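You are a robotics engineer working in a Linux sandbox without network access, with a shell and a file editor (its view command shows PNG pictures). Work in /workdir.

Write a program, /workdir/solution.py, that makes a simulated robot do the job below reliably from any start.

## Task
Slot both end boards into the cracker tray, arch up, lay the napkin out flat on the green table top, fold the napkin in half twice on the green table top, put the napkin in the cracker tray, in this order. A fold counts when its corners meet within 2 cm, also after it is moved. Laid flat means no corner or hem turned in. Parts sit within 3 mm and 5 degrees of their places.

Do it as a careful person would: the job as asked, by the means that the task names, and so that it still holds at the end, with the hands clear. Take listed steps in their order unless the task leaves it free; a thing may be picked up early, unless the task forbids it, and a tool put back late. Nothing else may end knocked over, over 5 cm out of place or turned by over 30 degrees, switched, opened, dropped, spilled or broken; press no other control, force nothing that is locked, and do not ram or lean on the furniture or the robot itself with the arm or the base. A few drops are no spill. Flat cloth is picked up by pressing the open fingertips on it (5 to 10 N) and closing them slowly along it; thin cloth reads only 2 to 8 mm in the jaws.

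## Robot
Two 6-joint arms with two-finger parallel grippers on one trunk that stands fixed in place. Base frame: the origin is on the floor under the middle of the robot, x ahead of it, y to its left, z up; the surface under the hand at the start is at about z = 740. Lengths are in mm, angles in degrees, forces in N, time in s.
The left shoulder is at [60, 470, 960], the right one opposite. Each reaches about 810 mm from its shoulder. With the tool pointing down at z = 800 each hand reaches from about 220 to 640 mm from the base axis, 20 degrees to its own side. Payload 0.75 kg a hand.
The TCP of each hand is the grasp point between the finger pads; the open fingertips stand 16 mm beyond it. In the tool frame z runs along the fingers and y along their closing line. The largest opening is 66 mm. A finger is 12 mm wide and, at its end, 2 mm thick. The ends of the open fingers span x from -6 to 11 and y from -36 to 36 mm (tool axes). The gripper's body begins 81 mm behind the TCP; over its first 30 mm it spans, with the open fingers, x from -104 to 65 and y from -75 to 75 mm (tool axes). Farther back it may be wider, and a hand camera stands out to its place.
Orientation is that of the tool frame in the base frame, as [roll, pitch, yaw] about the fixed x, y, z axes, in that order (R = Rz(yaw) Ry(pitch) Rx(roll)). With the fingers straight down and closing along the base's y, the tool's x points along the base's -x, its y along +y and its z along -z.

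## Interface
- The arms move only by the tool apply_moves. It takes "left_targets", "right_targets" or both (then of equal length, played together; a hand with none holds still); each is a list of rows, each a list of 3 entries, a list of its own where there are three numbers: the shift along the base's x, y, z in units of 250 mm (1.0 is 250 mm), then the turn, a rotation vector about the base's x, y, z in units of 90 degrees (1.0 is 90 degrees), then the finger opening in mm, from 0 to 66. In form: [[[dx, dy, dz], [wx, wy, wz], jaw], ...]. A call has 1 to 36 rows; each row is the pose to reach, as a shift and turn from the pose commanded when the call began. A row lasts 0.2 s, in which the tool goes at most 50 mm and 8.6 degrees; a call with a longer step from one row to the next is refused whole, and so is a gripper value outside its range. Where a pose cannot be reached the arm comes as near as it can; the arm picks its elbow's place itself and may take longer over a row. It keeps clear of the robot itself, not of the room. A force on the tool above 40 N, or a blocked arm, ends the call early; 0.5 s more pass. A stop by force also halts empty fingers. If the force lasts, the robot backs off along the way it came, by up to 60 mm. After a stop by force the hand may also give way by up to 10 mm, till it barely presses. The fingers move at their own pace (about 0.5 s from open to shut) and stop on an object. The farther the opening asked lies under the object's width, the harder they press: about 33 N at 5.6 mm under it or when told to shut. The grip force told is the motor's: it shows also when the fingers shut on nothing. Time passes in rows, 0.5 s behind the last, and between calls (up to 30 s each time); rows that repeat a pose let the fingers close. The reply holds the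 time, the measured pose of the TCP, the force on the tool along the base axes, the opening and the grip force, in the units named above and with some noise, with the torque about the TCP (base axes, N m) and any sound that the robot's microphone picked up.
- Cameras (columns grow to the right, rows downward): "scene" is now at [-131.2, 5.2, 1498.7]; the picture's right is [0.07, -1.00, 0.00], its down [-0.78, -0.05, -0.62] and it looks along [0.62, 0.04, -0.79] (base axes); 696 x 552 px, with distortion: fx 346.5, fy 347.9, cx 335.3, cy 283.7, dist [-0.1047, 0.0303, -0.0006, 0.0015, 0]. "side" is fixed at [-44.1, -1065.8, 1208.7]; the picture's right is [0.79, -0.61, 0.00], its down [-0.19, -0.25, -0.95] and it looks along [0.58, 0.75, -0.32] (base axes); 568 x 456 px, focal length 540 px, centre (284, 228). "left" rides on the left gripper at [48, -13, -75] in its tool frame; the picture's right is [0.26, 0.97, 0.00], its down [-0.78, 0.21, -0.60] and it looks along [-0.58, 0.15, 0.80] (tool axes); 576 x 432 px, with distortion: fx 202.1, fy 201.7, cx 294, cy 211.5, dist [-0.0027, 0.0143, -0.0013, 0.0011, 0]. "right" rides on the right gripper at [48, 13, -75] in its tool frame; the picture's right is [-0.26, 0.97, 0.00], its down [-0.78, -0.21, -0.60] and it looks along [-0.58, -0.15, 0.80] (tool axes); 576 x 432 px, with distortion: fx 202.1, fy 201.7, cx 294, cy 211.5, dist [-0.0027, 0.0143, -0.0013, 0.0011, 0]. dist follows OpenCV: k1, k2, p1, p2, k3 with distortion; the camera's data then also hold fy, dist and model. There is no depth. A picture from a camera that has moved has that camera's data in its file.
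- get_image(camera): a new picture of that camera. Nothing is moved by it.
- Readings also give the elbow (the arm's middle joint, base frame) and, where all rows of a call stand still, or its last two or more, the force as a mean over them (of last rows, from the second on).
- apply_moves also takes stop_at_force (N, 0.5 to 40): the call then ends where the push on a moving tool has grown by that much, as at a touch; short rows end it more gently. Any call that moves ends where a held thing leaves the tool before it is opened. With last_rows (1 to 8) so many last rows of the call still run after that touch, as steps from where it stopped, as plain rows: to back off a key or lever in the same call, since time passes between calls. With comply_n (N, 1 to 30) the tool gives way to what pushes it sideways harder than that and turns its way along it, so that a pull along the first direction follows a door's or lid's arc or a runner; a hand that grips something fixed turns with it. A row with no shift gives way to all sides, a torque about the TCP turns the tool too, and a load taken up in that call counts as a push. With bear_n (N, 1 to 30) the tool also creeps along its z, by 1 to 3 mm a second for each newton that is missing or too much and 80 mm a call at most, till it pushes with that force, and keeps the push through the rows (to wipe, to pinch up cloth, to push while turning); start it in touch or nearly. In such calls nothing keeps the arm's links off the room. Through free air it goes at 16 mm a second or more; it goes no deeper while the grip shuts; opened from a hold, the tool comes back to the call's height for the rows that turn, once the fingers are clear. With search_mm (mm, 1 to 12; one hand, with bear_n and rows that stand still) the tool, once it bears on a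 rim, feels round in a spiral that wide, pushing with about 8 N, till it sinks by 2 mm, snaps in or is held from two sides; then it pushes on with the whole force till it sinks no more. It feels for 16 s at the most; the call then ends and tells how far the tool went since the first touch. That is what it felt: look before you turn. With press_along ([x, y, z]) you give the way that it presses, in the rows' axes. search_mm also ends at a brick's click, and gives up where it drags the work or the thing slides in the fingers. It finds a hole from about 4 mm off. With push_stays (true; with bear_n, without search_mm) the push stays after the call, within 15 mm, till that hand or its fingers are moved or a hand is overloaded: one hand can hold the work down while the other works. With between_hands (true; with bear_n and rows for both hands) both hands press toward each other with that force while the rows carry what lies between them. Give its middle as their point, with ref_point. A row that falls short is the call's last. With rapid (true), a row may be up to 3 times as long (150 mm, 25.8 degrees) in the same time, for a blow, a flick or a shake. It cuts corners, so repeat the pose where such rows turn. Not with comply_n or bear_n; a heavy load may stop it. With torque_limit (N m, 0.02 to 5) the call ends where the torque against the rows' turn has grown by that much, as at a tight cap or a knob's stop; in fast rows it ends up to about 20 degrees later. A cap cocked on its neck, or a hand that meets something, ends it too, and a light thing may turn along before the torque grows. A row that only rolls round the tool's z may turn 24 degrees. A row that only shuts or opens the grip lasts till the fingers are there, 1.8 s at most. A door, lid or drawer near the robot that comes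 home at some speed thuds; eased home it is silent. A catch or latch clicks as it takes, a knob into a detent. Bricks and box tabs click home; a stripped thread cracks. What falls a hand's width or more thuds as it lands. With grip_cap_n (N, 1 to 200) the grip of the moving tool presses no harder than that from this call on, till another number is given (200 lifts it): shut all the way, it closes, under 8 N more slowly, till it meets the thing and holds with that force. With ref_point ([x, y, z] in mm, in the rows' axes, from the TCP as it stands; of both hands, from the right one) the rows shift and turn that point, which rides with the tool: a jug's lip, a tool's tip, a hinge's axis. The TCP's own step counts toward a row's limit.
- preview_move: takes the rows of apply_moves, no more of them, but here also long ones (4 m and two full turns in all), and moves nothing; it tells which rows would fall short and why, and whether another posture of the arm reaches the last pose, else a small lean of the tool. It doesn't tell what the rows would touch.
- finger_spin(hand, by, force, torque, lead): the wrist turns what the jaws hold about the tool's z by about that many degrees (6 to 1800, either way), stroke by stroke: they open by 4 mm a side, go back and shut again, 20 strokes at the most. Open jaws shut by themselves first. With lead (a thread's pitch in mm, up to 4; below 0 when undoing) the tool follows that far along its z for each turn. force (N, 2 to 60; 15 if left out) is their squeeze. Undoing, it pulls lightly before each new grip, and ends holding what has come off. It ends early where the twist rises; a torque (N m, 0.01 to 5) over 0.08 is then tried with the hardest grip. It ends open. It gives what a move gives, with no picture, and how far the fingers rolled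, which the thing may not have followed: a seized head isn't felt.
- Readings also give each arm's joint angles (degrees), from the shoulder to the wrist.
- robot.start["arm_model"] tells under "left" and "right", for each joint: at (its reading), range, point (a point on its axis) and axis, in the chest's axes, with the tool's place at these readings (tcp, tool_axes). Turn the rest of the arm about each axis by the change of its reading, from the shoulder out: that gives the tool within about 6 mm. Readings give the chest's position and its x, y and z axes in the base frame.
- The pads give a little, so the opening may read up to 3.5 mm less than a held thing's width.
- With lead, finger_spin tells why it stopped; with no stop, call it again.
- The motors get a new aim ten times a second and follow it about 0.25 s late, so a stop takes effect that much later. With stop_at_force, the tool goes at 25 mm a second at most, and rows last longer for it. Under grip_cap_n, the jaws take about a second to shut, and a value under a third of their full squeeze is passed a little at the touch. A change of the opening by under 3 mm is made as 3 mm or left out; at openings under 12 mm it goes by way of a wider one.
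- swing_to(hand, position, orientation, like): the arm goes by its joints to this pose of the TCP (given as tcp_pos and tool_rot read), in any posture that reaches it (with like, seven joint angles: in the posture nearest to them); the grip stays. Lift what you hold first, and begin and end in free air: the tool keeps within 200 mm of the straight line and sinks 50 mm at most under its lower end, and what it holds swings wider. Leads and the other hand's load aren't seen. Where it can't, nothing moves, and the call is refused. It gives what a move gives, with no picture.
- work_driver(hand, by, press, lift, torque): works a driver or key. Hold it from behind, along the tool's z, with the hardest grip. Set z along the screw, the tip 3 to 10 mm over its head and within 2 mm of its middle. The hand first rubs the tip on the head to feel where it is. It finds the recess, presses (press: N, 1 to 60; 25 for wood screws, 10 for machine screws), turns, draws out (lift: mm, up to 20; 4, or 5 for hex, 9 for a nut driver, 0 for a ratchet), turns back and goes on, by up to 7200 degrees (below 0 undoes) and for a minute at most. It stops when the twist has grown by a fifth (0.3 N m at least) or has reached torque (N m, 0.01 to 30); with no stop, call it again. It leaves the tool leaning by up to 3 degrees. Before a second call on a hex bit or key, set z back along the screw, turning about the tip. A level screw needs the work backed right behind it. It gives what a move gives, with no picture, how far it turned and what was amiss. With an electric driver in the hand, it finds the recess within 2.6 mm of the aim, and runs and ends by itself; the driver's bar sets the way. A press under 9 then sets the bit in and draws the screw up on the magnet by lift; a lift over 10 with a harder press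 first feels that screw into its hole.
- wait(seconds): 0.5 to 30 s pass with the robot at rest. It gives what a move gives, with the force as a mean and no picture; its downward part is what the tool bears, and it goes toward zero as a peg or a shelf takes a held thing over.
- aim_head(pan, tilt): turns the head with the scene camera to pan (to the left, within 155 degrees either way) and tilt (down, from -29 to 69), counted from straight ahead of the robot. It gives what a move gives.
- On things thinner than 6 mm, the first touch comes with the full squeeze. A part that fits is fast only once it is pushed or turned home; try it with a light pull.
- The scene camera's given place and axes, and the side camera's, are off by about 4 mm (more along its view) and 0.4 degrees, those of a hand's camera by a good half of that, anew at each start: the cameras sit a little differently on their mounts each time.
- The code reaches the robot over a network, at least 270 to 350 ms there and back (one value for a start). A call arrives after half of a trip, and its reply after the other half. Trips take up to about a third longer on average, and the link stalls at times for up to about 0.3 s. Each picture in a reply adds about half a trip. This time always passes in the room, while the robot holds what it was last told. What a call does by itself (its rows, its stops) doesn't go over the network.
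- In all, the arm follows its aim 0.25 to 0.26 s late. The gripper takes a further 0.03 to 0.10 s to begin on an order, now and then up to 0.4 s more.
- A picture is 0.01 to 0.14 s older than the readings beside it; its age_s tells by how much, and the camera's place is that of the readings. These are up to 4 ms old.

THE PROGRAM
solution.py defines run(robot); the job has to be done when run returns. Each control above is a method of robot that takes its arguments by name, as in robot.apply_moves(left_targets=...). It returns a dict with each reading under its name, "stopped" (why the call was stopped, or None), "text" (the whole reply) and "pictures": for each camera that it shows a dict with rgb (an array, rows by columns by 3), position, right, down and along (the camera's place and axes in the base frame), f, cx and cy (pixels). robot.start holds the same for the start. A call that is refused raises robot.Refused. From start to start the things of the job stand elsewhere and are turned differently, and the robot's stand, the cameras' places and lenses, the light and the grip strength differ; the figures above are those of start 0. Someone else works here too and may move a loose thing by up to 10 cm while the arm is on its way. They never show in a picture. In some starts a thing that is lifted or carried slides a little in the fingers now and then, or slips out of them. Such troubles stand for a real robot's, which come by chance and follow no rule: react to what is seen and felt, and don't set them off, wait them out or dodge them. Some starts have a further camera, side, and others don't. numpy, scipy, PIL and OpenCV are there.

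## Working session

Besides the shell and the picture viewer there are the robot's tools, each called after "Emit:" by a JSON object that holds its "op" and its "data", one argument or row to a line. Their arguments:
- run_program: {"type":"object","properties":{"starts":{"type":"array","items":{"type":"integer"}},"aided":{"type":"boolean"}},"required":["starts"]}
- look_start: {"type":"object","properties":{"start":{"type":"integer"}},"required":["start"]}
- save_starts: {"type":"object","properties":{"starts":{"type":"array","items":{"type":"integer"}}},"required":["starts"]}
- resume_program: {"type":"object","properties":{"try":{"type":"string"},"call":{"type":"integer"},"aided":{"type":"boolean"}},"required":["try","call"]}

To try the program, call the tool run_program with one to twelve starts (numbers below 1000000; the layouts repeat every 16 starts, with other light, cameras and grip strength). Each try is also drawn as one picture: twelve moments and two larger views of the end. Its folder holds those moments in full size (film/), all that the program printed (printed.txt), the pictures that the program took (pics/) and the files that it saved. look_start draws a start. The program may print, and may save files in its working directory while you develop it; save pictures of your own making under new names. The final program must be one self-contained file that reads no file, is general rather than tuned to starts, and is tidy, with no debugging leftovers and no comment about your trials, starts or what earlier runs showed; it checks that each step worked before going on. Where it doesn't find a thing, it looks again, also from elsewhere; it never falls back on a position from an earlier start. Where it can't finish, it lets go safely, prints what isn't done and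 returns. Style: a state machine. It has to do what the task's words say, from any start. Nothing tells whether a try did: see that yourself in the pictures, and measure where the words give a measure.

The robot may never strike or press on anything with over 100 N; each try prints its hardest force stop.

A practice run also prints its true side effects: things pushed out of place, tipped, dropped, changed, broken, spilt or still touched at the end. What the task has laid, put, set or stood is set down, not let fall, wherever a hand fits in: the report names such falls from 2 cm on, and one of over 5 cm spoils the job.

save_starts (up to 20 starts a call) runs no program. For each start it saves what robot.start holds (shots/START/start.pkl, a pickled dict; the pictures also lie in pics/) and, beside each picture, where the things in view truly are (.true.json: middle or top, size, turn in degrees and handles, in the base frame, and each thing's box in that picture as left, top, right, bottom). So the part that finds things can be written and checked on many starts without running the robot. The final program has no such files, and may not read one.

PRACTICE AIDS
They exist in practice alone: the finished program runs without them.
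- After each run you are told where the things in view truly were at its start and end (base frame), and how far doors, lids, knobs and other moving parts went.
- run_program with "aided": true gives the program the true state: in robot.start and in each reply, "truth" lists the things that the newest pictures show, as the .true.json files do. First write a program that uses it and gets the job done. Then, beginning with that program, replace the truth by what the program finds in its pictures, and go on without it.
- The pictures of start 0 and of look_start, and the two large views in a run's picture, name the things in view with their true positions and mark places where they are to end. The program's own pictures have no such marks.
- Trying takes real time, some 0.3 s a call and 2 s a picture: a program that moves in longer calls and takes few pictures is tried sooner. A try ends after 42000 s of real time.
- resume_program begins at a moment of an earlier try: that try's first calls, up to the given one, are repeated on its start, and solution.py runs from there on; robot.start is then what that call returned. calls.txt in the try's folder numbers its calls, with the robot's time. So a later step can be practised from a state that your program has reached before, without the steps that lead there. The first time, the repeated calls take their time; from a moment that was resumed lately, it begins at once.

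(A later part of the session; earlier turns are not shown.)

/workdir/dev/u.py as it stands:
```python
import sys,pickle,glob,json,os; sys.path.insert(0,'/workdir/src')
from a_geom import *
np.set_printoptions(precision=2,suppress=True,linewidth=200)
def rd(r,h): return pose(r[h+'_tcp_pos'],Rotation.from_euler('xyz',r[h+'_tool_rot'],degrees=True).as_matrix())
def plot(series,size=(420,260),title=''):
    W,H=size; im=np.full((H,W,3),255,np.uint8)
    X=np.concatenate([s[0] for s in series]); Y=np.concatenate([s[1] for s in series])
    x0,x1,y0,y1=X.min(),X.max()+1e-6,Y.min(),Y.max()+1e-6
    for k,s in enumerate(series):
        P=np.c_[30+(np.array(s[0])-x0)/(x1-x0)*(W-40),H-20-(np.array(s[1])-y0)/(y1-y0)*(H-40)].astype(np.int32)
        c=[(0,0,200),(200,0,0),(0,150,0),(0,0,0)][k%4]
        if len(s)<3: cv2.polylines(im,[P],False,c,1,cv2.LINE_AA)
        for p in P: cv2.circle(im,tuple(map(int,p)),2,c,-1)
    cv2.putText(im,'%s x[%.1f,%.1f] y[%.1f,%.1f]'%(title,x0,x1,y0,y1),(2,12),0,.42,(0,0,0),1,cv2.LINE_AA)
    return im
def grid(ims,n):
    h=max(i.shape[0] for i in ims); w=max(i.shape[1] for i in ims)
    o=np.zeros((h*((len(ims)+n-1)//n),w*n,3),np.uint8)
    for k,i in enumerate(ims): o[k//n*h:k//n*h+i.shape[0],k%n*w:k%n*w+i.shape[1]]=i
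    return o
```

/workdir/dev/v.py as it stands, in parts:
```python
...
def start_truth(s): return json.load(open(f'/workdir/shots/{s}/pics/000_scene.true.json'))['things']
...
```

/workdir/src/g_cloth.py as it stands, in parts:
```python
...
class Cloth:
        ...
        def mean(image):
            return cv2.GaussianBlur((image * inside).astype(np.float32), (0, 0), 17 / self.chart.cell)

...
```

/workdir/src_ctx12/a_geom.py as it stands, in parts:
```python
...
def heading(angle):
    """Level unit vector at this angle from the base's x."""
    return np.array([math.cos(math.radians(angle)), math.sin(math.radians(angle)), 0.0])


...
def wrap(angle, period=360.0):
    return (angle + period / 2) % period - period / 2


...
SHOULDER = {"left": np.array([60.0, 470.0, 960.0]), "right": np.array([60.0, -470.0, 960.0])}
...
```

```bash
cd /workdir
cut -c1-250 runs/058_start0/dev.txt | tail -32; ls runs/058_start0/pics | grep png | tr '\n' ' '; cat dev/sc.py dev/hc.py
```

```text
[15 t205 r342] follow l tip [392.  15. 806.] F [-6.  9.  0.] gap 1.5 fl 1.5 (507,80,2) (438,-81,1) (443,-78,7) (501,74,1) top 72 open 0.34 d [  8   9 163 167 171 175]
[15 t205 r342] wipe 45 (507,80,2) (438,-81,1) (443,-78,7) (501,74,1) g1.5/16.1 l tip [392.  15. 806.] F [-6.  9.  0.] gap 1.5 fl 1.5 r tip [ 263. -523. 1064.] F [ 0.  1. -2.] gap 16.1 fl 1.9
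[17 t207 r361] follow l tip [366.  -9. 808.] F [-6.  9.  1.] gap 1.5 fl 1.5 (494,24,2) (438,-81,1) (443,-78,7) (487,20,1) top 74 open 0.31 d [  8   8 108 112 114 119]
[17 t207 r361] wipe 30 (494,24,2) (438,-81,1) (443,-78,7) (487,20,1) g1.5/16.1 l tip [366.  -9. 808.] F [-6.  9.  1.] gap 1.5 fl 1.5 r tip [ 263. -523. 1064.] F [ 1.  1. -1.] gap 16.1 fl 1.9
[18 t208 r374] follow l tip [349. -22. 806.] F [-6. 10.  0.] gap 1.5 fl 1.5 (481,-4,1) (438,-81,1) (442,-78,8) (474,-8,1) top 72 open 0.30 d [ 8  9 77 81 84 88]
[18 t208 r374] wipe 20 (481,-4,1) (438,-81,1) (442,-78,8) (474,-8,1) g1.5/16.1 l tip [349. -22. 806.] F [-6. 10.  0.] gap 1.5 fl 1.5 r tip [ 263. -523. 1064.] F [-1.  0. -2.] gap 16.1 fl 1.9
[19 t210 r385] follow l tip [329. -34. 806.] F [-3.  6. -1.] gap 1.5 fl 1.5 (463,-37,2) (438,-81,1) (442,-78,9) (454,-40,1) top 72 open 0.28 d [ 9 10 41 44 47 51]
[19 t210 r385] wipe 10 (463,-37,2) (438,-81,1) (442,-78,9) (454,-40,1) g1.5/16.1 l tip [329. -34. 806.] F [-3.  6. -1.] gap 1.5 fl 1.5 r tip [ 263. -524. 1065.] F [-0.  0. -1.] gap 16.1 fl 1.9
[20 t211 r398] follow l tip [309. -44. 808.] F [  4. -11.  -1.] gap 1.5 fl 1.5 (441,-65,6) (438,-81,1) (443,-78,6) (432,-67,4) top 73 open 0.25 d [ 8  9 13 16 16 17]
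[20 t211 r398] wipe 0 (441,-65,6) (438,-81,1) (443,-78,6) (432,-67,4) g1.5/16.1 l tip [309. -44. 808.] F [  4. -11.  -1.] gap 1.5 fl 1.5 r tip [ 263. -524. 1065.] F [ 0.  2. -0.] gap 16.1 fl 1.9
[23 t215 r437] follow l tip [288. -58. 751.] F [-2.  8.  5.] gap 1.5 fl 1.5 (440,-77,5) (438,-81,1) (443,-78,5) (428,-78,3) top 19 open 0.25 d [ 3  6  7 11 12 15]
[23 t215 r437] wipe 0 (440,-77,5) (438,-81,1) (443,-78,5) (428,-78,3) g1.5/16.1 l tip [288. -58. 751.] F [-2.  8.  5.] gap 1.5 fl 1.5 r tip [ 264. -524. 1065.] F [ 0.  0. -1.] gap 16.1 fl 1.9
[26 t219 r482] released (438,-77,5) (438,-81,1) (443,-78,5) (428,-78,3) top 16 open 0.26 d [ 5  6  7 10 11 15]
[26 t219 r482] left off (438,-77,5) (438,-81,1) (443,-78,5) (428,-78,3) g15.6/16.1 l tip [274. -56. 818.] F [ 0.  0. -3.] gap 15.6 fl 1.5 r tip [ 264. -524. 1065.] F [ 0.  0. -1.] gap 16.1 fl 1.9
[29 t225 r504] VIEW (438,-77,5) (438,-81,1) (443,-78,5) (428,-78,3) top 16 open 0.26 d [ 5  6  7 10 11 15]
[29 t225 r504]    cloth [[279, -72], [447, -79], [457, 93], [283, 97]] len [168. 172. 174. 170.] blunt [1. 2. 3. 1.] rag [1. 5. 2. 6.] area 0.25 skew 2 flaws 24.9
[29 t225 r504] off (438,-77,5) (438,-81,1) (443,-78,5) (428,-78,3) g15.6/16.1 l tip [ 267.  481. 1064.] F [-0. -1. -4.] gap 15.6 fl 1.5 r tip [ 264. -524. 1065.] F [-0.  0.  0.] gap 16.1 fl 1.9
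[29 t225 r504] r [307.  92.] yaw -92 lean 20
[29 t225 r505] diag 216.83748614595086 83.2950425009659 True
[29 t225 r505] diag 306.83748614595083 173.2950425009659 False
[29 t225 r505] diag 396.83748614595083 -96.7049574990341 True
[29 t225 r505] diag 486.83748614595083 -6.704957499034094 True
[29 t225 r505] take r [307.  92.] yaw -92 lean 20
[34 t244 r676] pinch r tip [316. 101. 746.] F [-2. -4. 12.] gap 2.5 fl 3.7 (413,-67,4) (417,-77,1) (419,-76,5) (404,-74,3) top 32 open 0.24 d [ 5 11 11 11 13 15]
[35 t245 r703] follow r tip [316.  99. 760.] F [-1.  0. -2.] gap 1.7 fl 3.7 (413,-67,4) (417,-77,1) (418,-76,5) (404,-74,3) top 39 open 0.24 d [ 4 10 11 11 13 14]
[35 t245 r703] taken (413,-67,4) (417,-77,1) (418,-76,5) (404,-74,3) g15.6/1.7 l tip [ 268.  481. 1067.] F [ 1. -1. -0.] gap 15.6 fl 1.5 r tip [316.  99. 760.] F [-1.  0. -2.] gap 1.7 fl 3.7
[37 t250 r773] follow r tip [ 368.   26. 1061.] F [-7. -9. -5.] gap 1.7 fl 3.7 (360,-3,134) (412,40,104) (300,32,71) (343,-34,89) top 327 open 0.12 d [ 57  74  81  94 102 117]
[37 t250 r773] hang (360,-3,134) (412,40,104) (300,32,71) (343,-34,89) g15.6/1.7 l tip [ 268.  481. 1067.] F [ 1. -0. -1.] gap 15.6 fl 1.5 r tip [ 368.   26. 1061.] F [-7. -9. -5.] gap 1.7 fl 3.7
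[39 t258 r857] follow r tip [ 511. -454.  981.] F [ 2. -1.  2.] gap 1.7 fl 3.7 (502,-496,63) (558,-445,29) (443,-460,9) (494,-530,20) top 251 open 0.12 d [ 55  83  87  88 107 118]
[41 t263 r922] follow r tip [ 371. -261.  759.] F [-4. -2.  3.] gap 1.7 fl 3.7 (431,-442,26) (460,-372,25) (445,-433,9) (430,-482,8) top 49 open 0.20 d [ 24  44  51  65  76 115]
[41 t263 r922] laid (431,-442,26) (460,-372,25) (445,-433,9) (430,-482,8) g15.6/1.7 l tip [ 268.  481. 1068.] F [ 1. -1. -0.] gap 15.6 fl 1.5 r tip [ 371. -261.  759.] F [-4. -2.  3.] gap 1.7 fl 3.7
[47 t272 r979] tray (432,-445,25) (473,-384,23) (445,-433,9) (431,-485,6) g15.6/39.7 l tip [ 268.  482. 1068.] F [ 0. -0.  0.] gap 15.6 fl 1.5 r tip [ 261. -519. 1066.] F [ 0.  0. -2.] gap 39.7 fl 3.7
082_scene.png 083_scene.png 098_scene.png 101_scene.png 106_scene.png 107_left.png 109_left.png 112_left.png 115_scene.png 123_right.png 126_scene.png 128_scene.png 130_scene.png 133_right.png 135_scene.png # crops of scene pictures of a run: sc.py run x y w h [n per row] [first]
import cv2,numpy as np,glob,sys
a=sys.argv; x,y,w,h=map(int,a[2:6]); n=int(a[6]) if len(a)>6 else 3
fs=sorted(glob.glob('/workdir/runs/%s/pics/*_scene.png'%a[1]))[int(a[7]) if len(a)>7 else 0:]
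W=1500//n; ims=[cv2.resize(cv2.imread(f)[y:y+h,x:x+w],(W,W*h//w),interpolation=cv2.INTER_CUBIC) for f in fs]
ims+=[ims[0]*0]*(-len(ims)%n)
cv2.imwrite('/workdir/v/a.png',np.vstack([np.hstack(ims[k:k+n]) for k in range(0,len(ims),n)])); print(len(fs))
# hand-camera crops of a run: hc.py run_dir hand [n per row]
import cv2,numpy as np,glob,sys
fs=sorted(glob.glob('/workdir/runs/%s/pics/*_%s.png'%(sys.argv[1],sys.argv[2])))[1:]
n=int(sys.argv[3]) if len(sys.argv)>3 else 4
ims=[cv2.resize(cv2.imread(f)[60:290,150:440],None,fx=1.45,fy=1.45,interpolation=cv2.INTER_CUBIC) for f in fs]
ims+=[ims[0]*0]*(-len(ims)%n)
cv2.imwrite('/workdir/v/a.png',np.vstack([np.hstack(ims[k:k+n]) for k in range(0,len(ims),n)])); print(len(fs))
```

View /workdir/runs/058_start0/film.png

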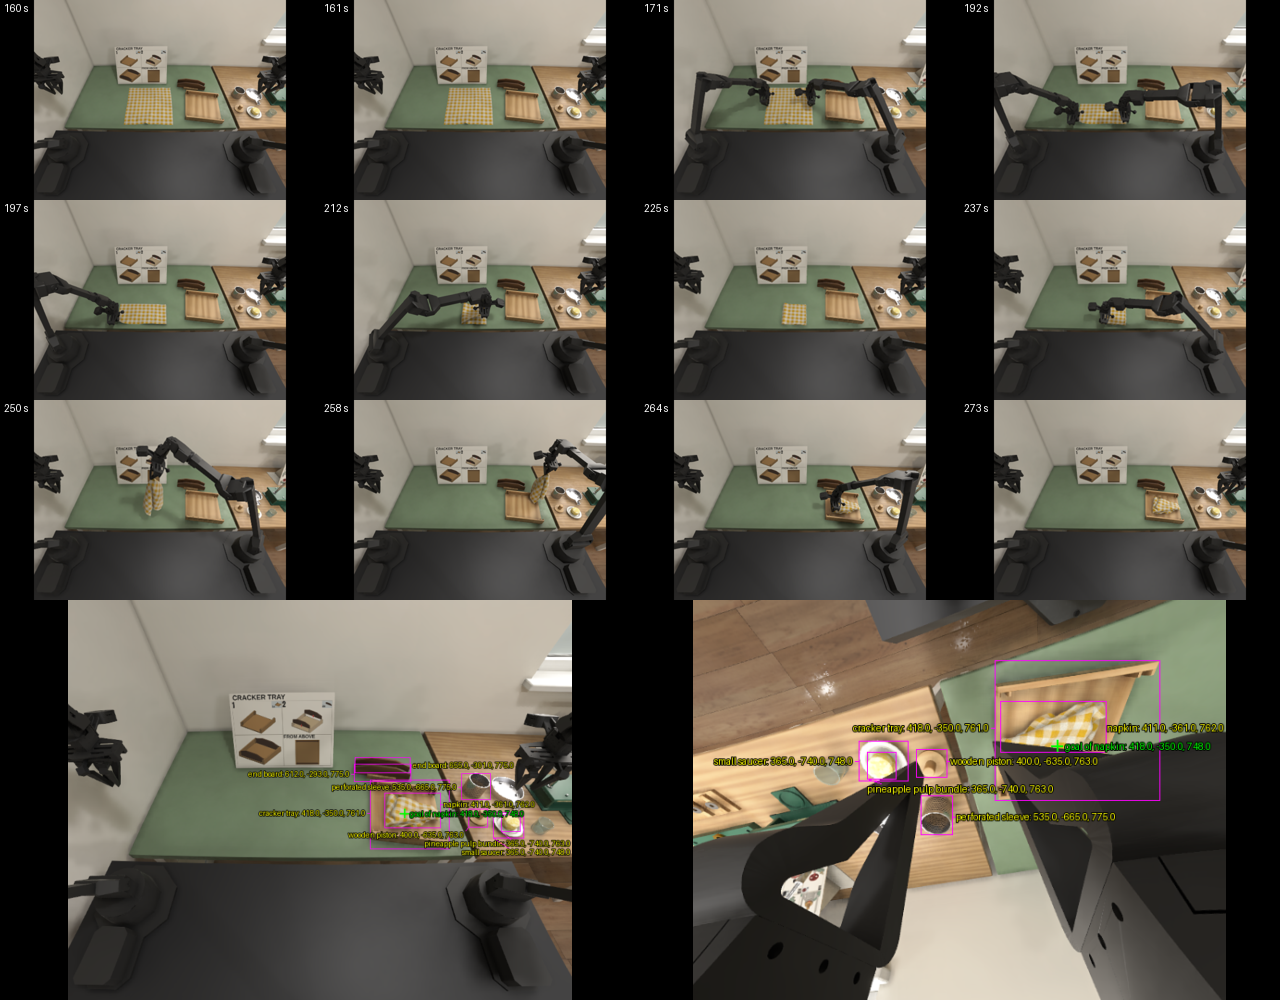

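```bash
cd /workdir; python3 - <<'E'
import cv2,numpy as np
d='runs/058_start0/pics/'
def c(f,x,y,w,h): return cv2.resize(cv2.imread(d+f+'.png')[y:y+h,x:x+w],(500,420),interpolation=cv2.INTER_CUBIC)
ims=[c('106_scene',240,230,190,160),c('112_left',100,0,400,336),c('115_scene',240,250,143,120),c('123_right',130,30,330,277),c('126_scene',220,150,215,180),c('135_scene',400,230,160,134)]
cv2.imwrite('v/a.png',np.vstack([np.hstack(ims[:3]),np.hstack(ims[3:])]))
E
```

```text
(no output)
```

View /workdir/v/a.png

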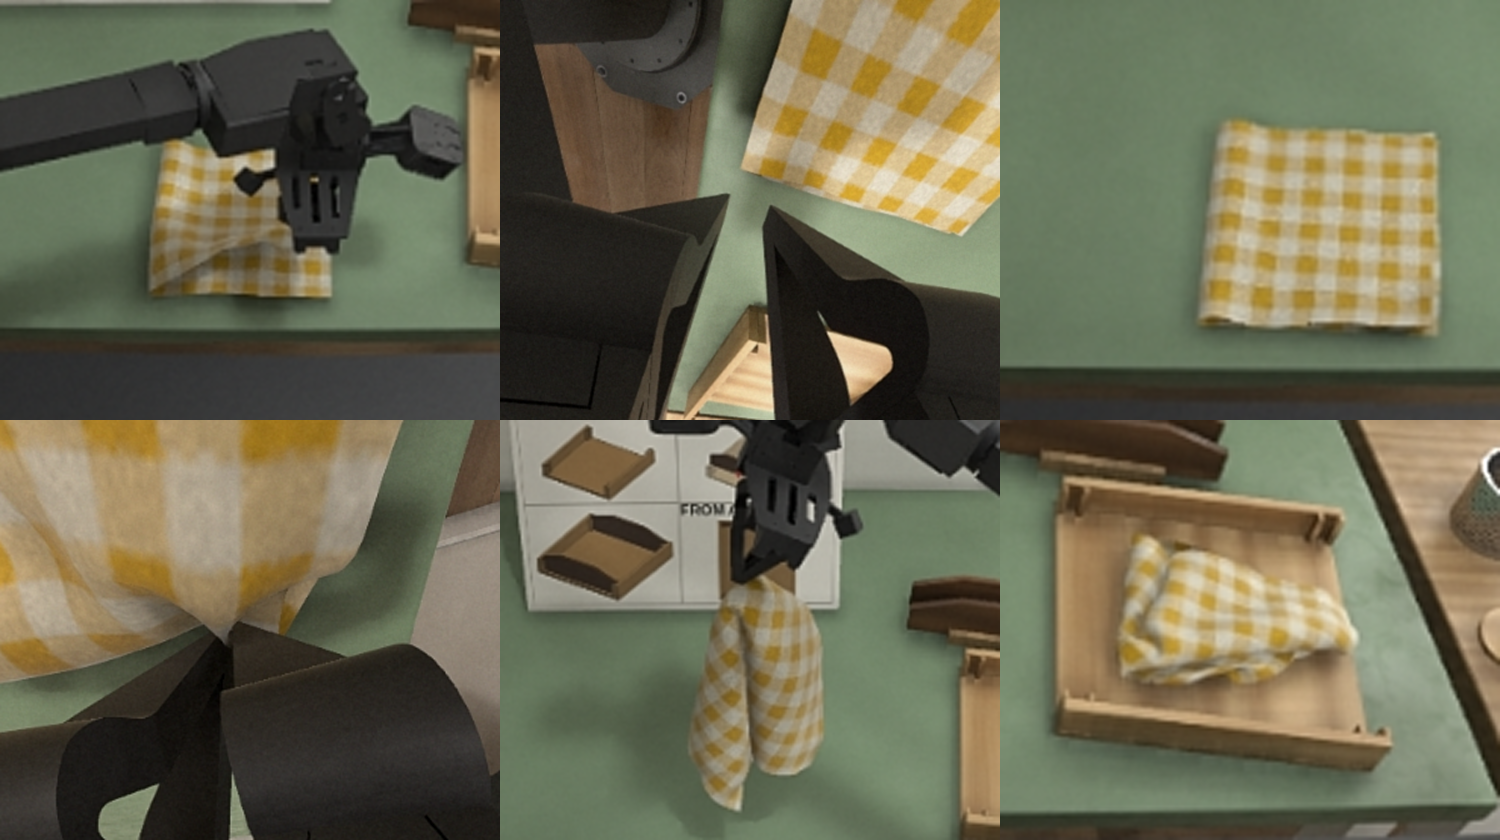

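```bash
cd /workdir/dev; cat > t55.py <<'E'
from v import *
for s in range(16):
    T=[t for t in start_truth(s) if t['name']=='cracker tray' and 'centre' in t][0]; c=np.array(T['centre'],float); yaw=T['yaw']
    B=[t for t in start_truth(s) if t['name']=='end board' and 'centre' in t]
    y=wrap(yaw,90); ex,ey=heading(y),heading(y+90)
    d=lambda p,h='left':round(math.dist(p[:2],SHOULDER[h][:2]))
    print(s,c[:2],'yaw',yaw,'left: near-left',d(c-76*ex+76*ey),'far-left',d(c+90*ex+76*ey),'near-right',d(c-76*ex-76*ey),'| rack',np.mean([b['centre'] for b in B],0)[:2])
E
python3 t55.py
```

```text
0 [ 418. -350.] yaw -8.0 left: near-left 791 far-left 885 near-right 926 | rack [ 633.5 -297. ]
1 [ 449. -191.] yaw -166.0 left: near-left 674 far-left 728 near-right 824 | rack [ 720.5 -282. ]
2 [ 420. -344.] yaw 176.0 left: near-left 788 far-left 873 near-right 927 | rack [ 654. -321.]
3 [ 424. -257.] yaw -95.0 left: near-left 709 far-left 804 near-right 844 | rack [ 668.  -155.5]
4 [ 351. -256.] yaw -87.0 left: near-left 687 far-left 747 near-right 835 | rack [ 585.5 -141.5]
5 [ 412. -325.] yaw -97.0 left: near-left 766 far-left 858 near-right 902 | rack [ 655.5 -237.5]
6 [ 352. -332.] yaw -84.0 left: near-left 763 far-left 808 near-right 914 | rack [ 616.5 -249.5]
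7 [ 462. -347.] yaw 92.0 left: near-left 811 far-left 885 near-right 954 | rack [ 684.5 -229.5]
8 [ 374. -252.] yaw -87.0 left: near-left 691 far-left 756 near-right 838 | rack [ 641. -223.]
9 [ 362. -301.] yaw -89.0 left: near-left 732 far-left 796 near-right 878 | rack [ 604.5 -211. ]
10 [ 358. -330.] yaw -94.0 left: near-left 754 far-left 830 near-right 897 | rack [ 570.5 -146.5]
11 [ 400. -270.] yaw -93.0 left: near-left 712 far-left 797 near-right 853 | rack [ 640. -244.]
12 [ 409. -299.] yaw -98.0 left: near-left 740 far-left 837 near-right 874 | rack [ 662.5 -283.5]
13 [ 363. -240.] yaw -93.0 left: near-left 671 far-left 752 near-right 813 | rack [ 592.5 -140.5]
14 [ 420. -298.] yaw -83.0 left: near-left 754 far-left 811 near-right 902 | rack [ 669. -260.]
15 [ 360. -174.] yaw -93.0 left: near-left 608 far-left 695 near-right 749 | rack [ 607.  -135.5]
```

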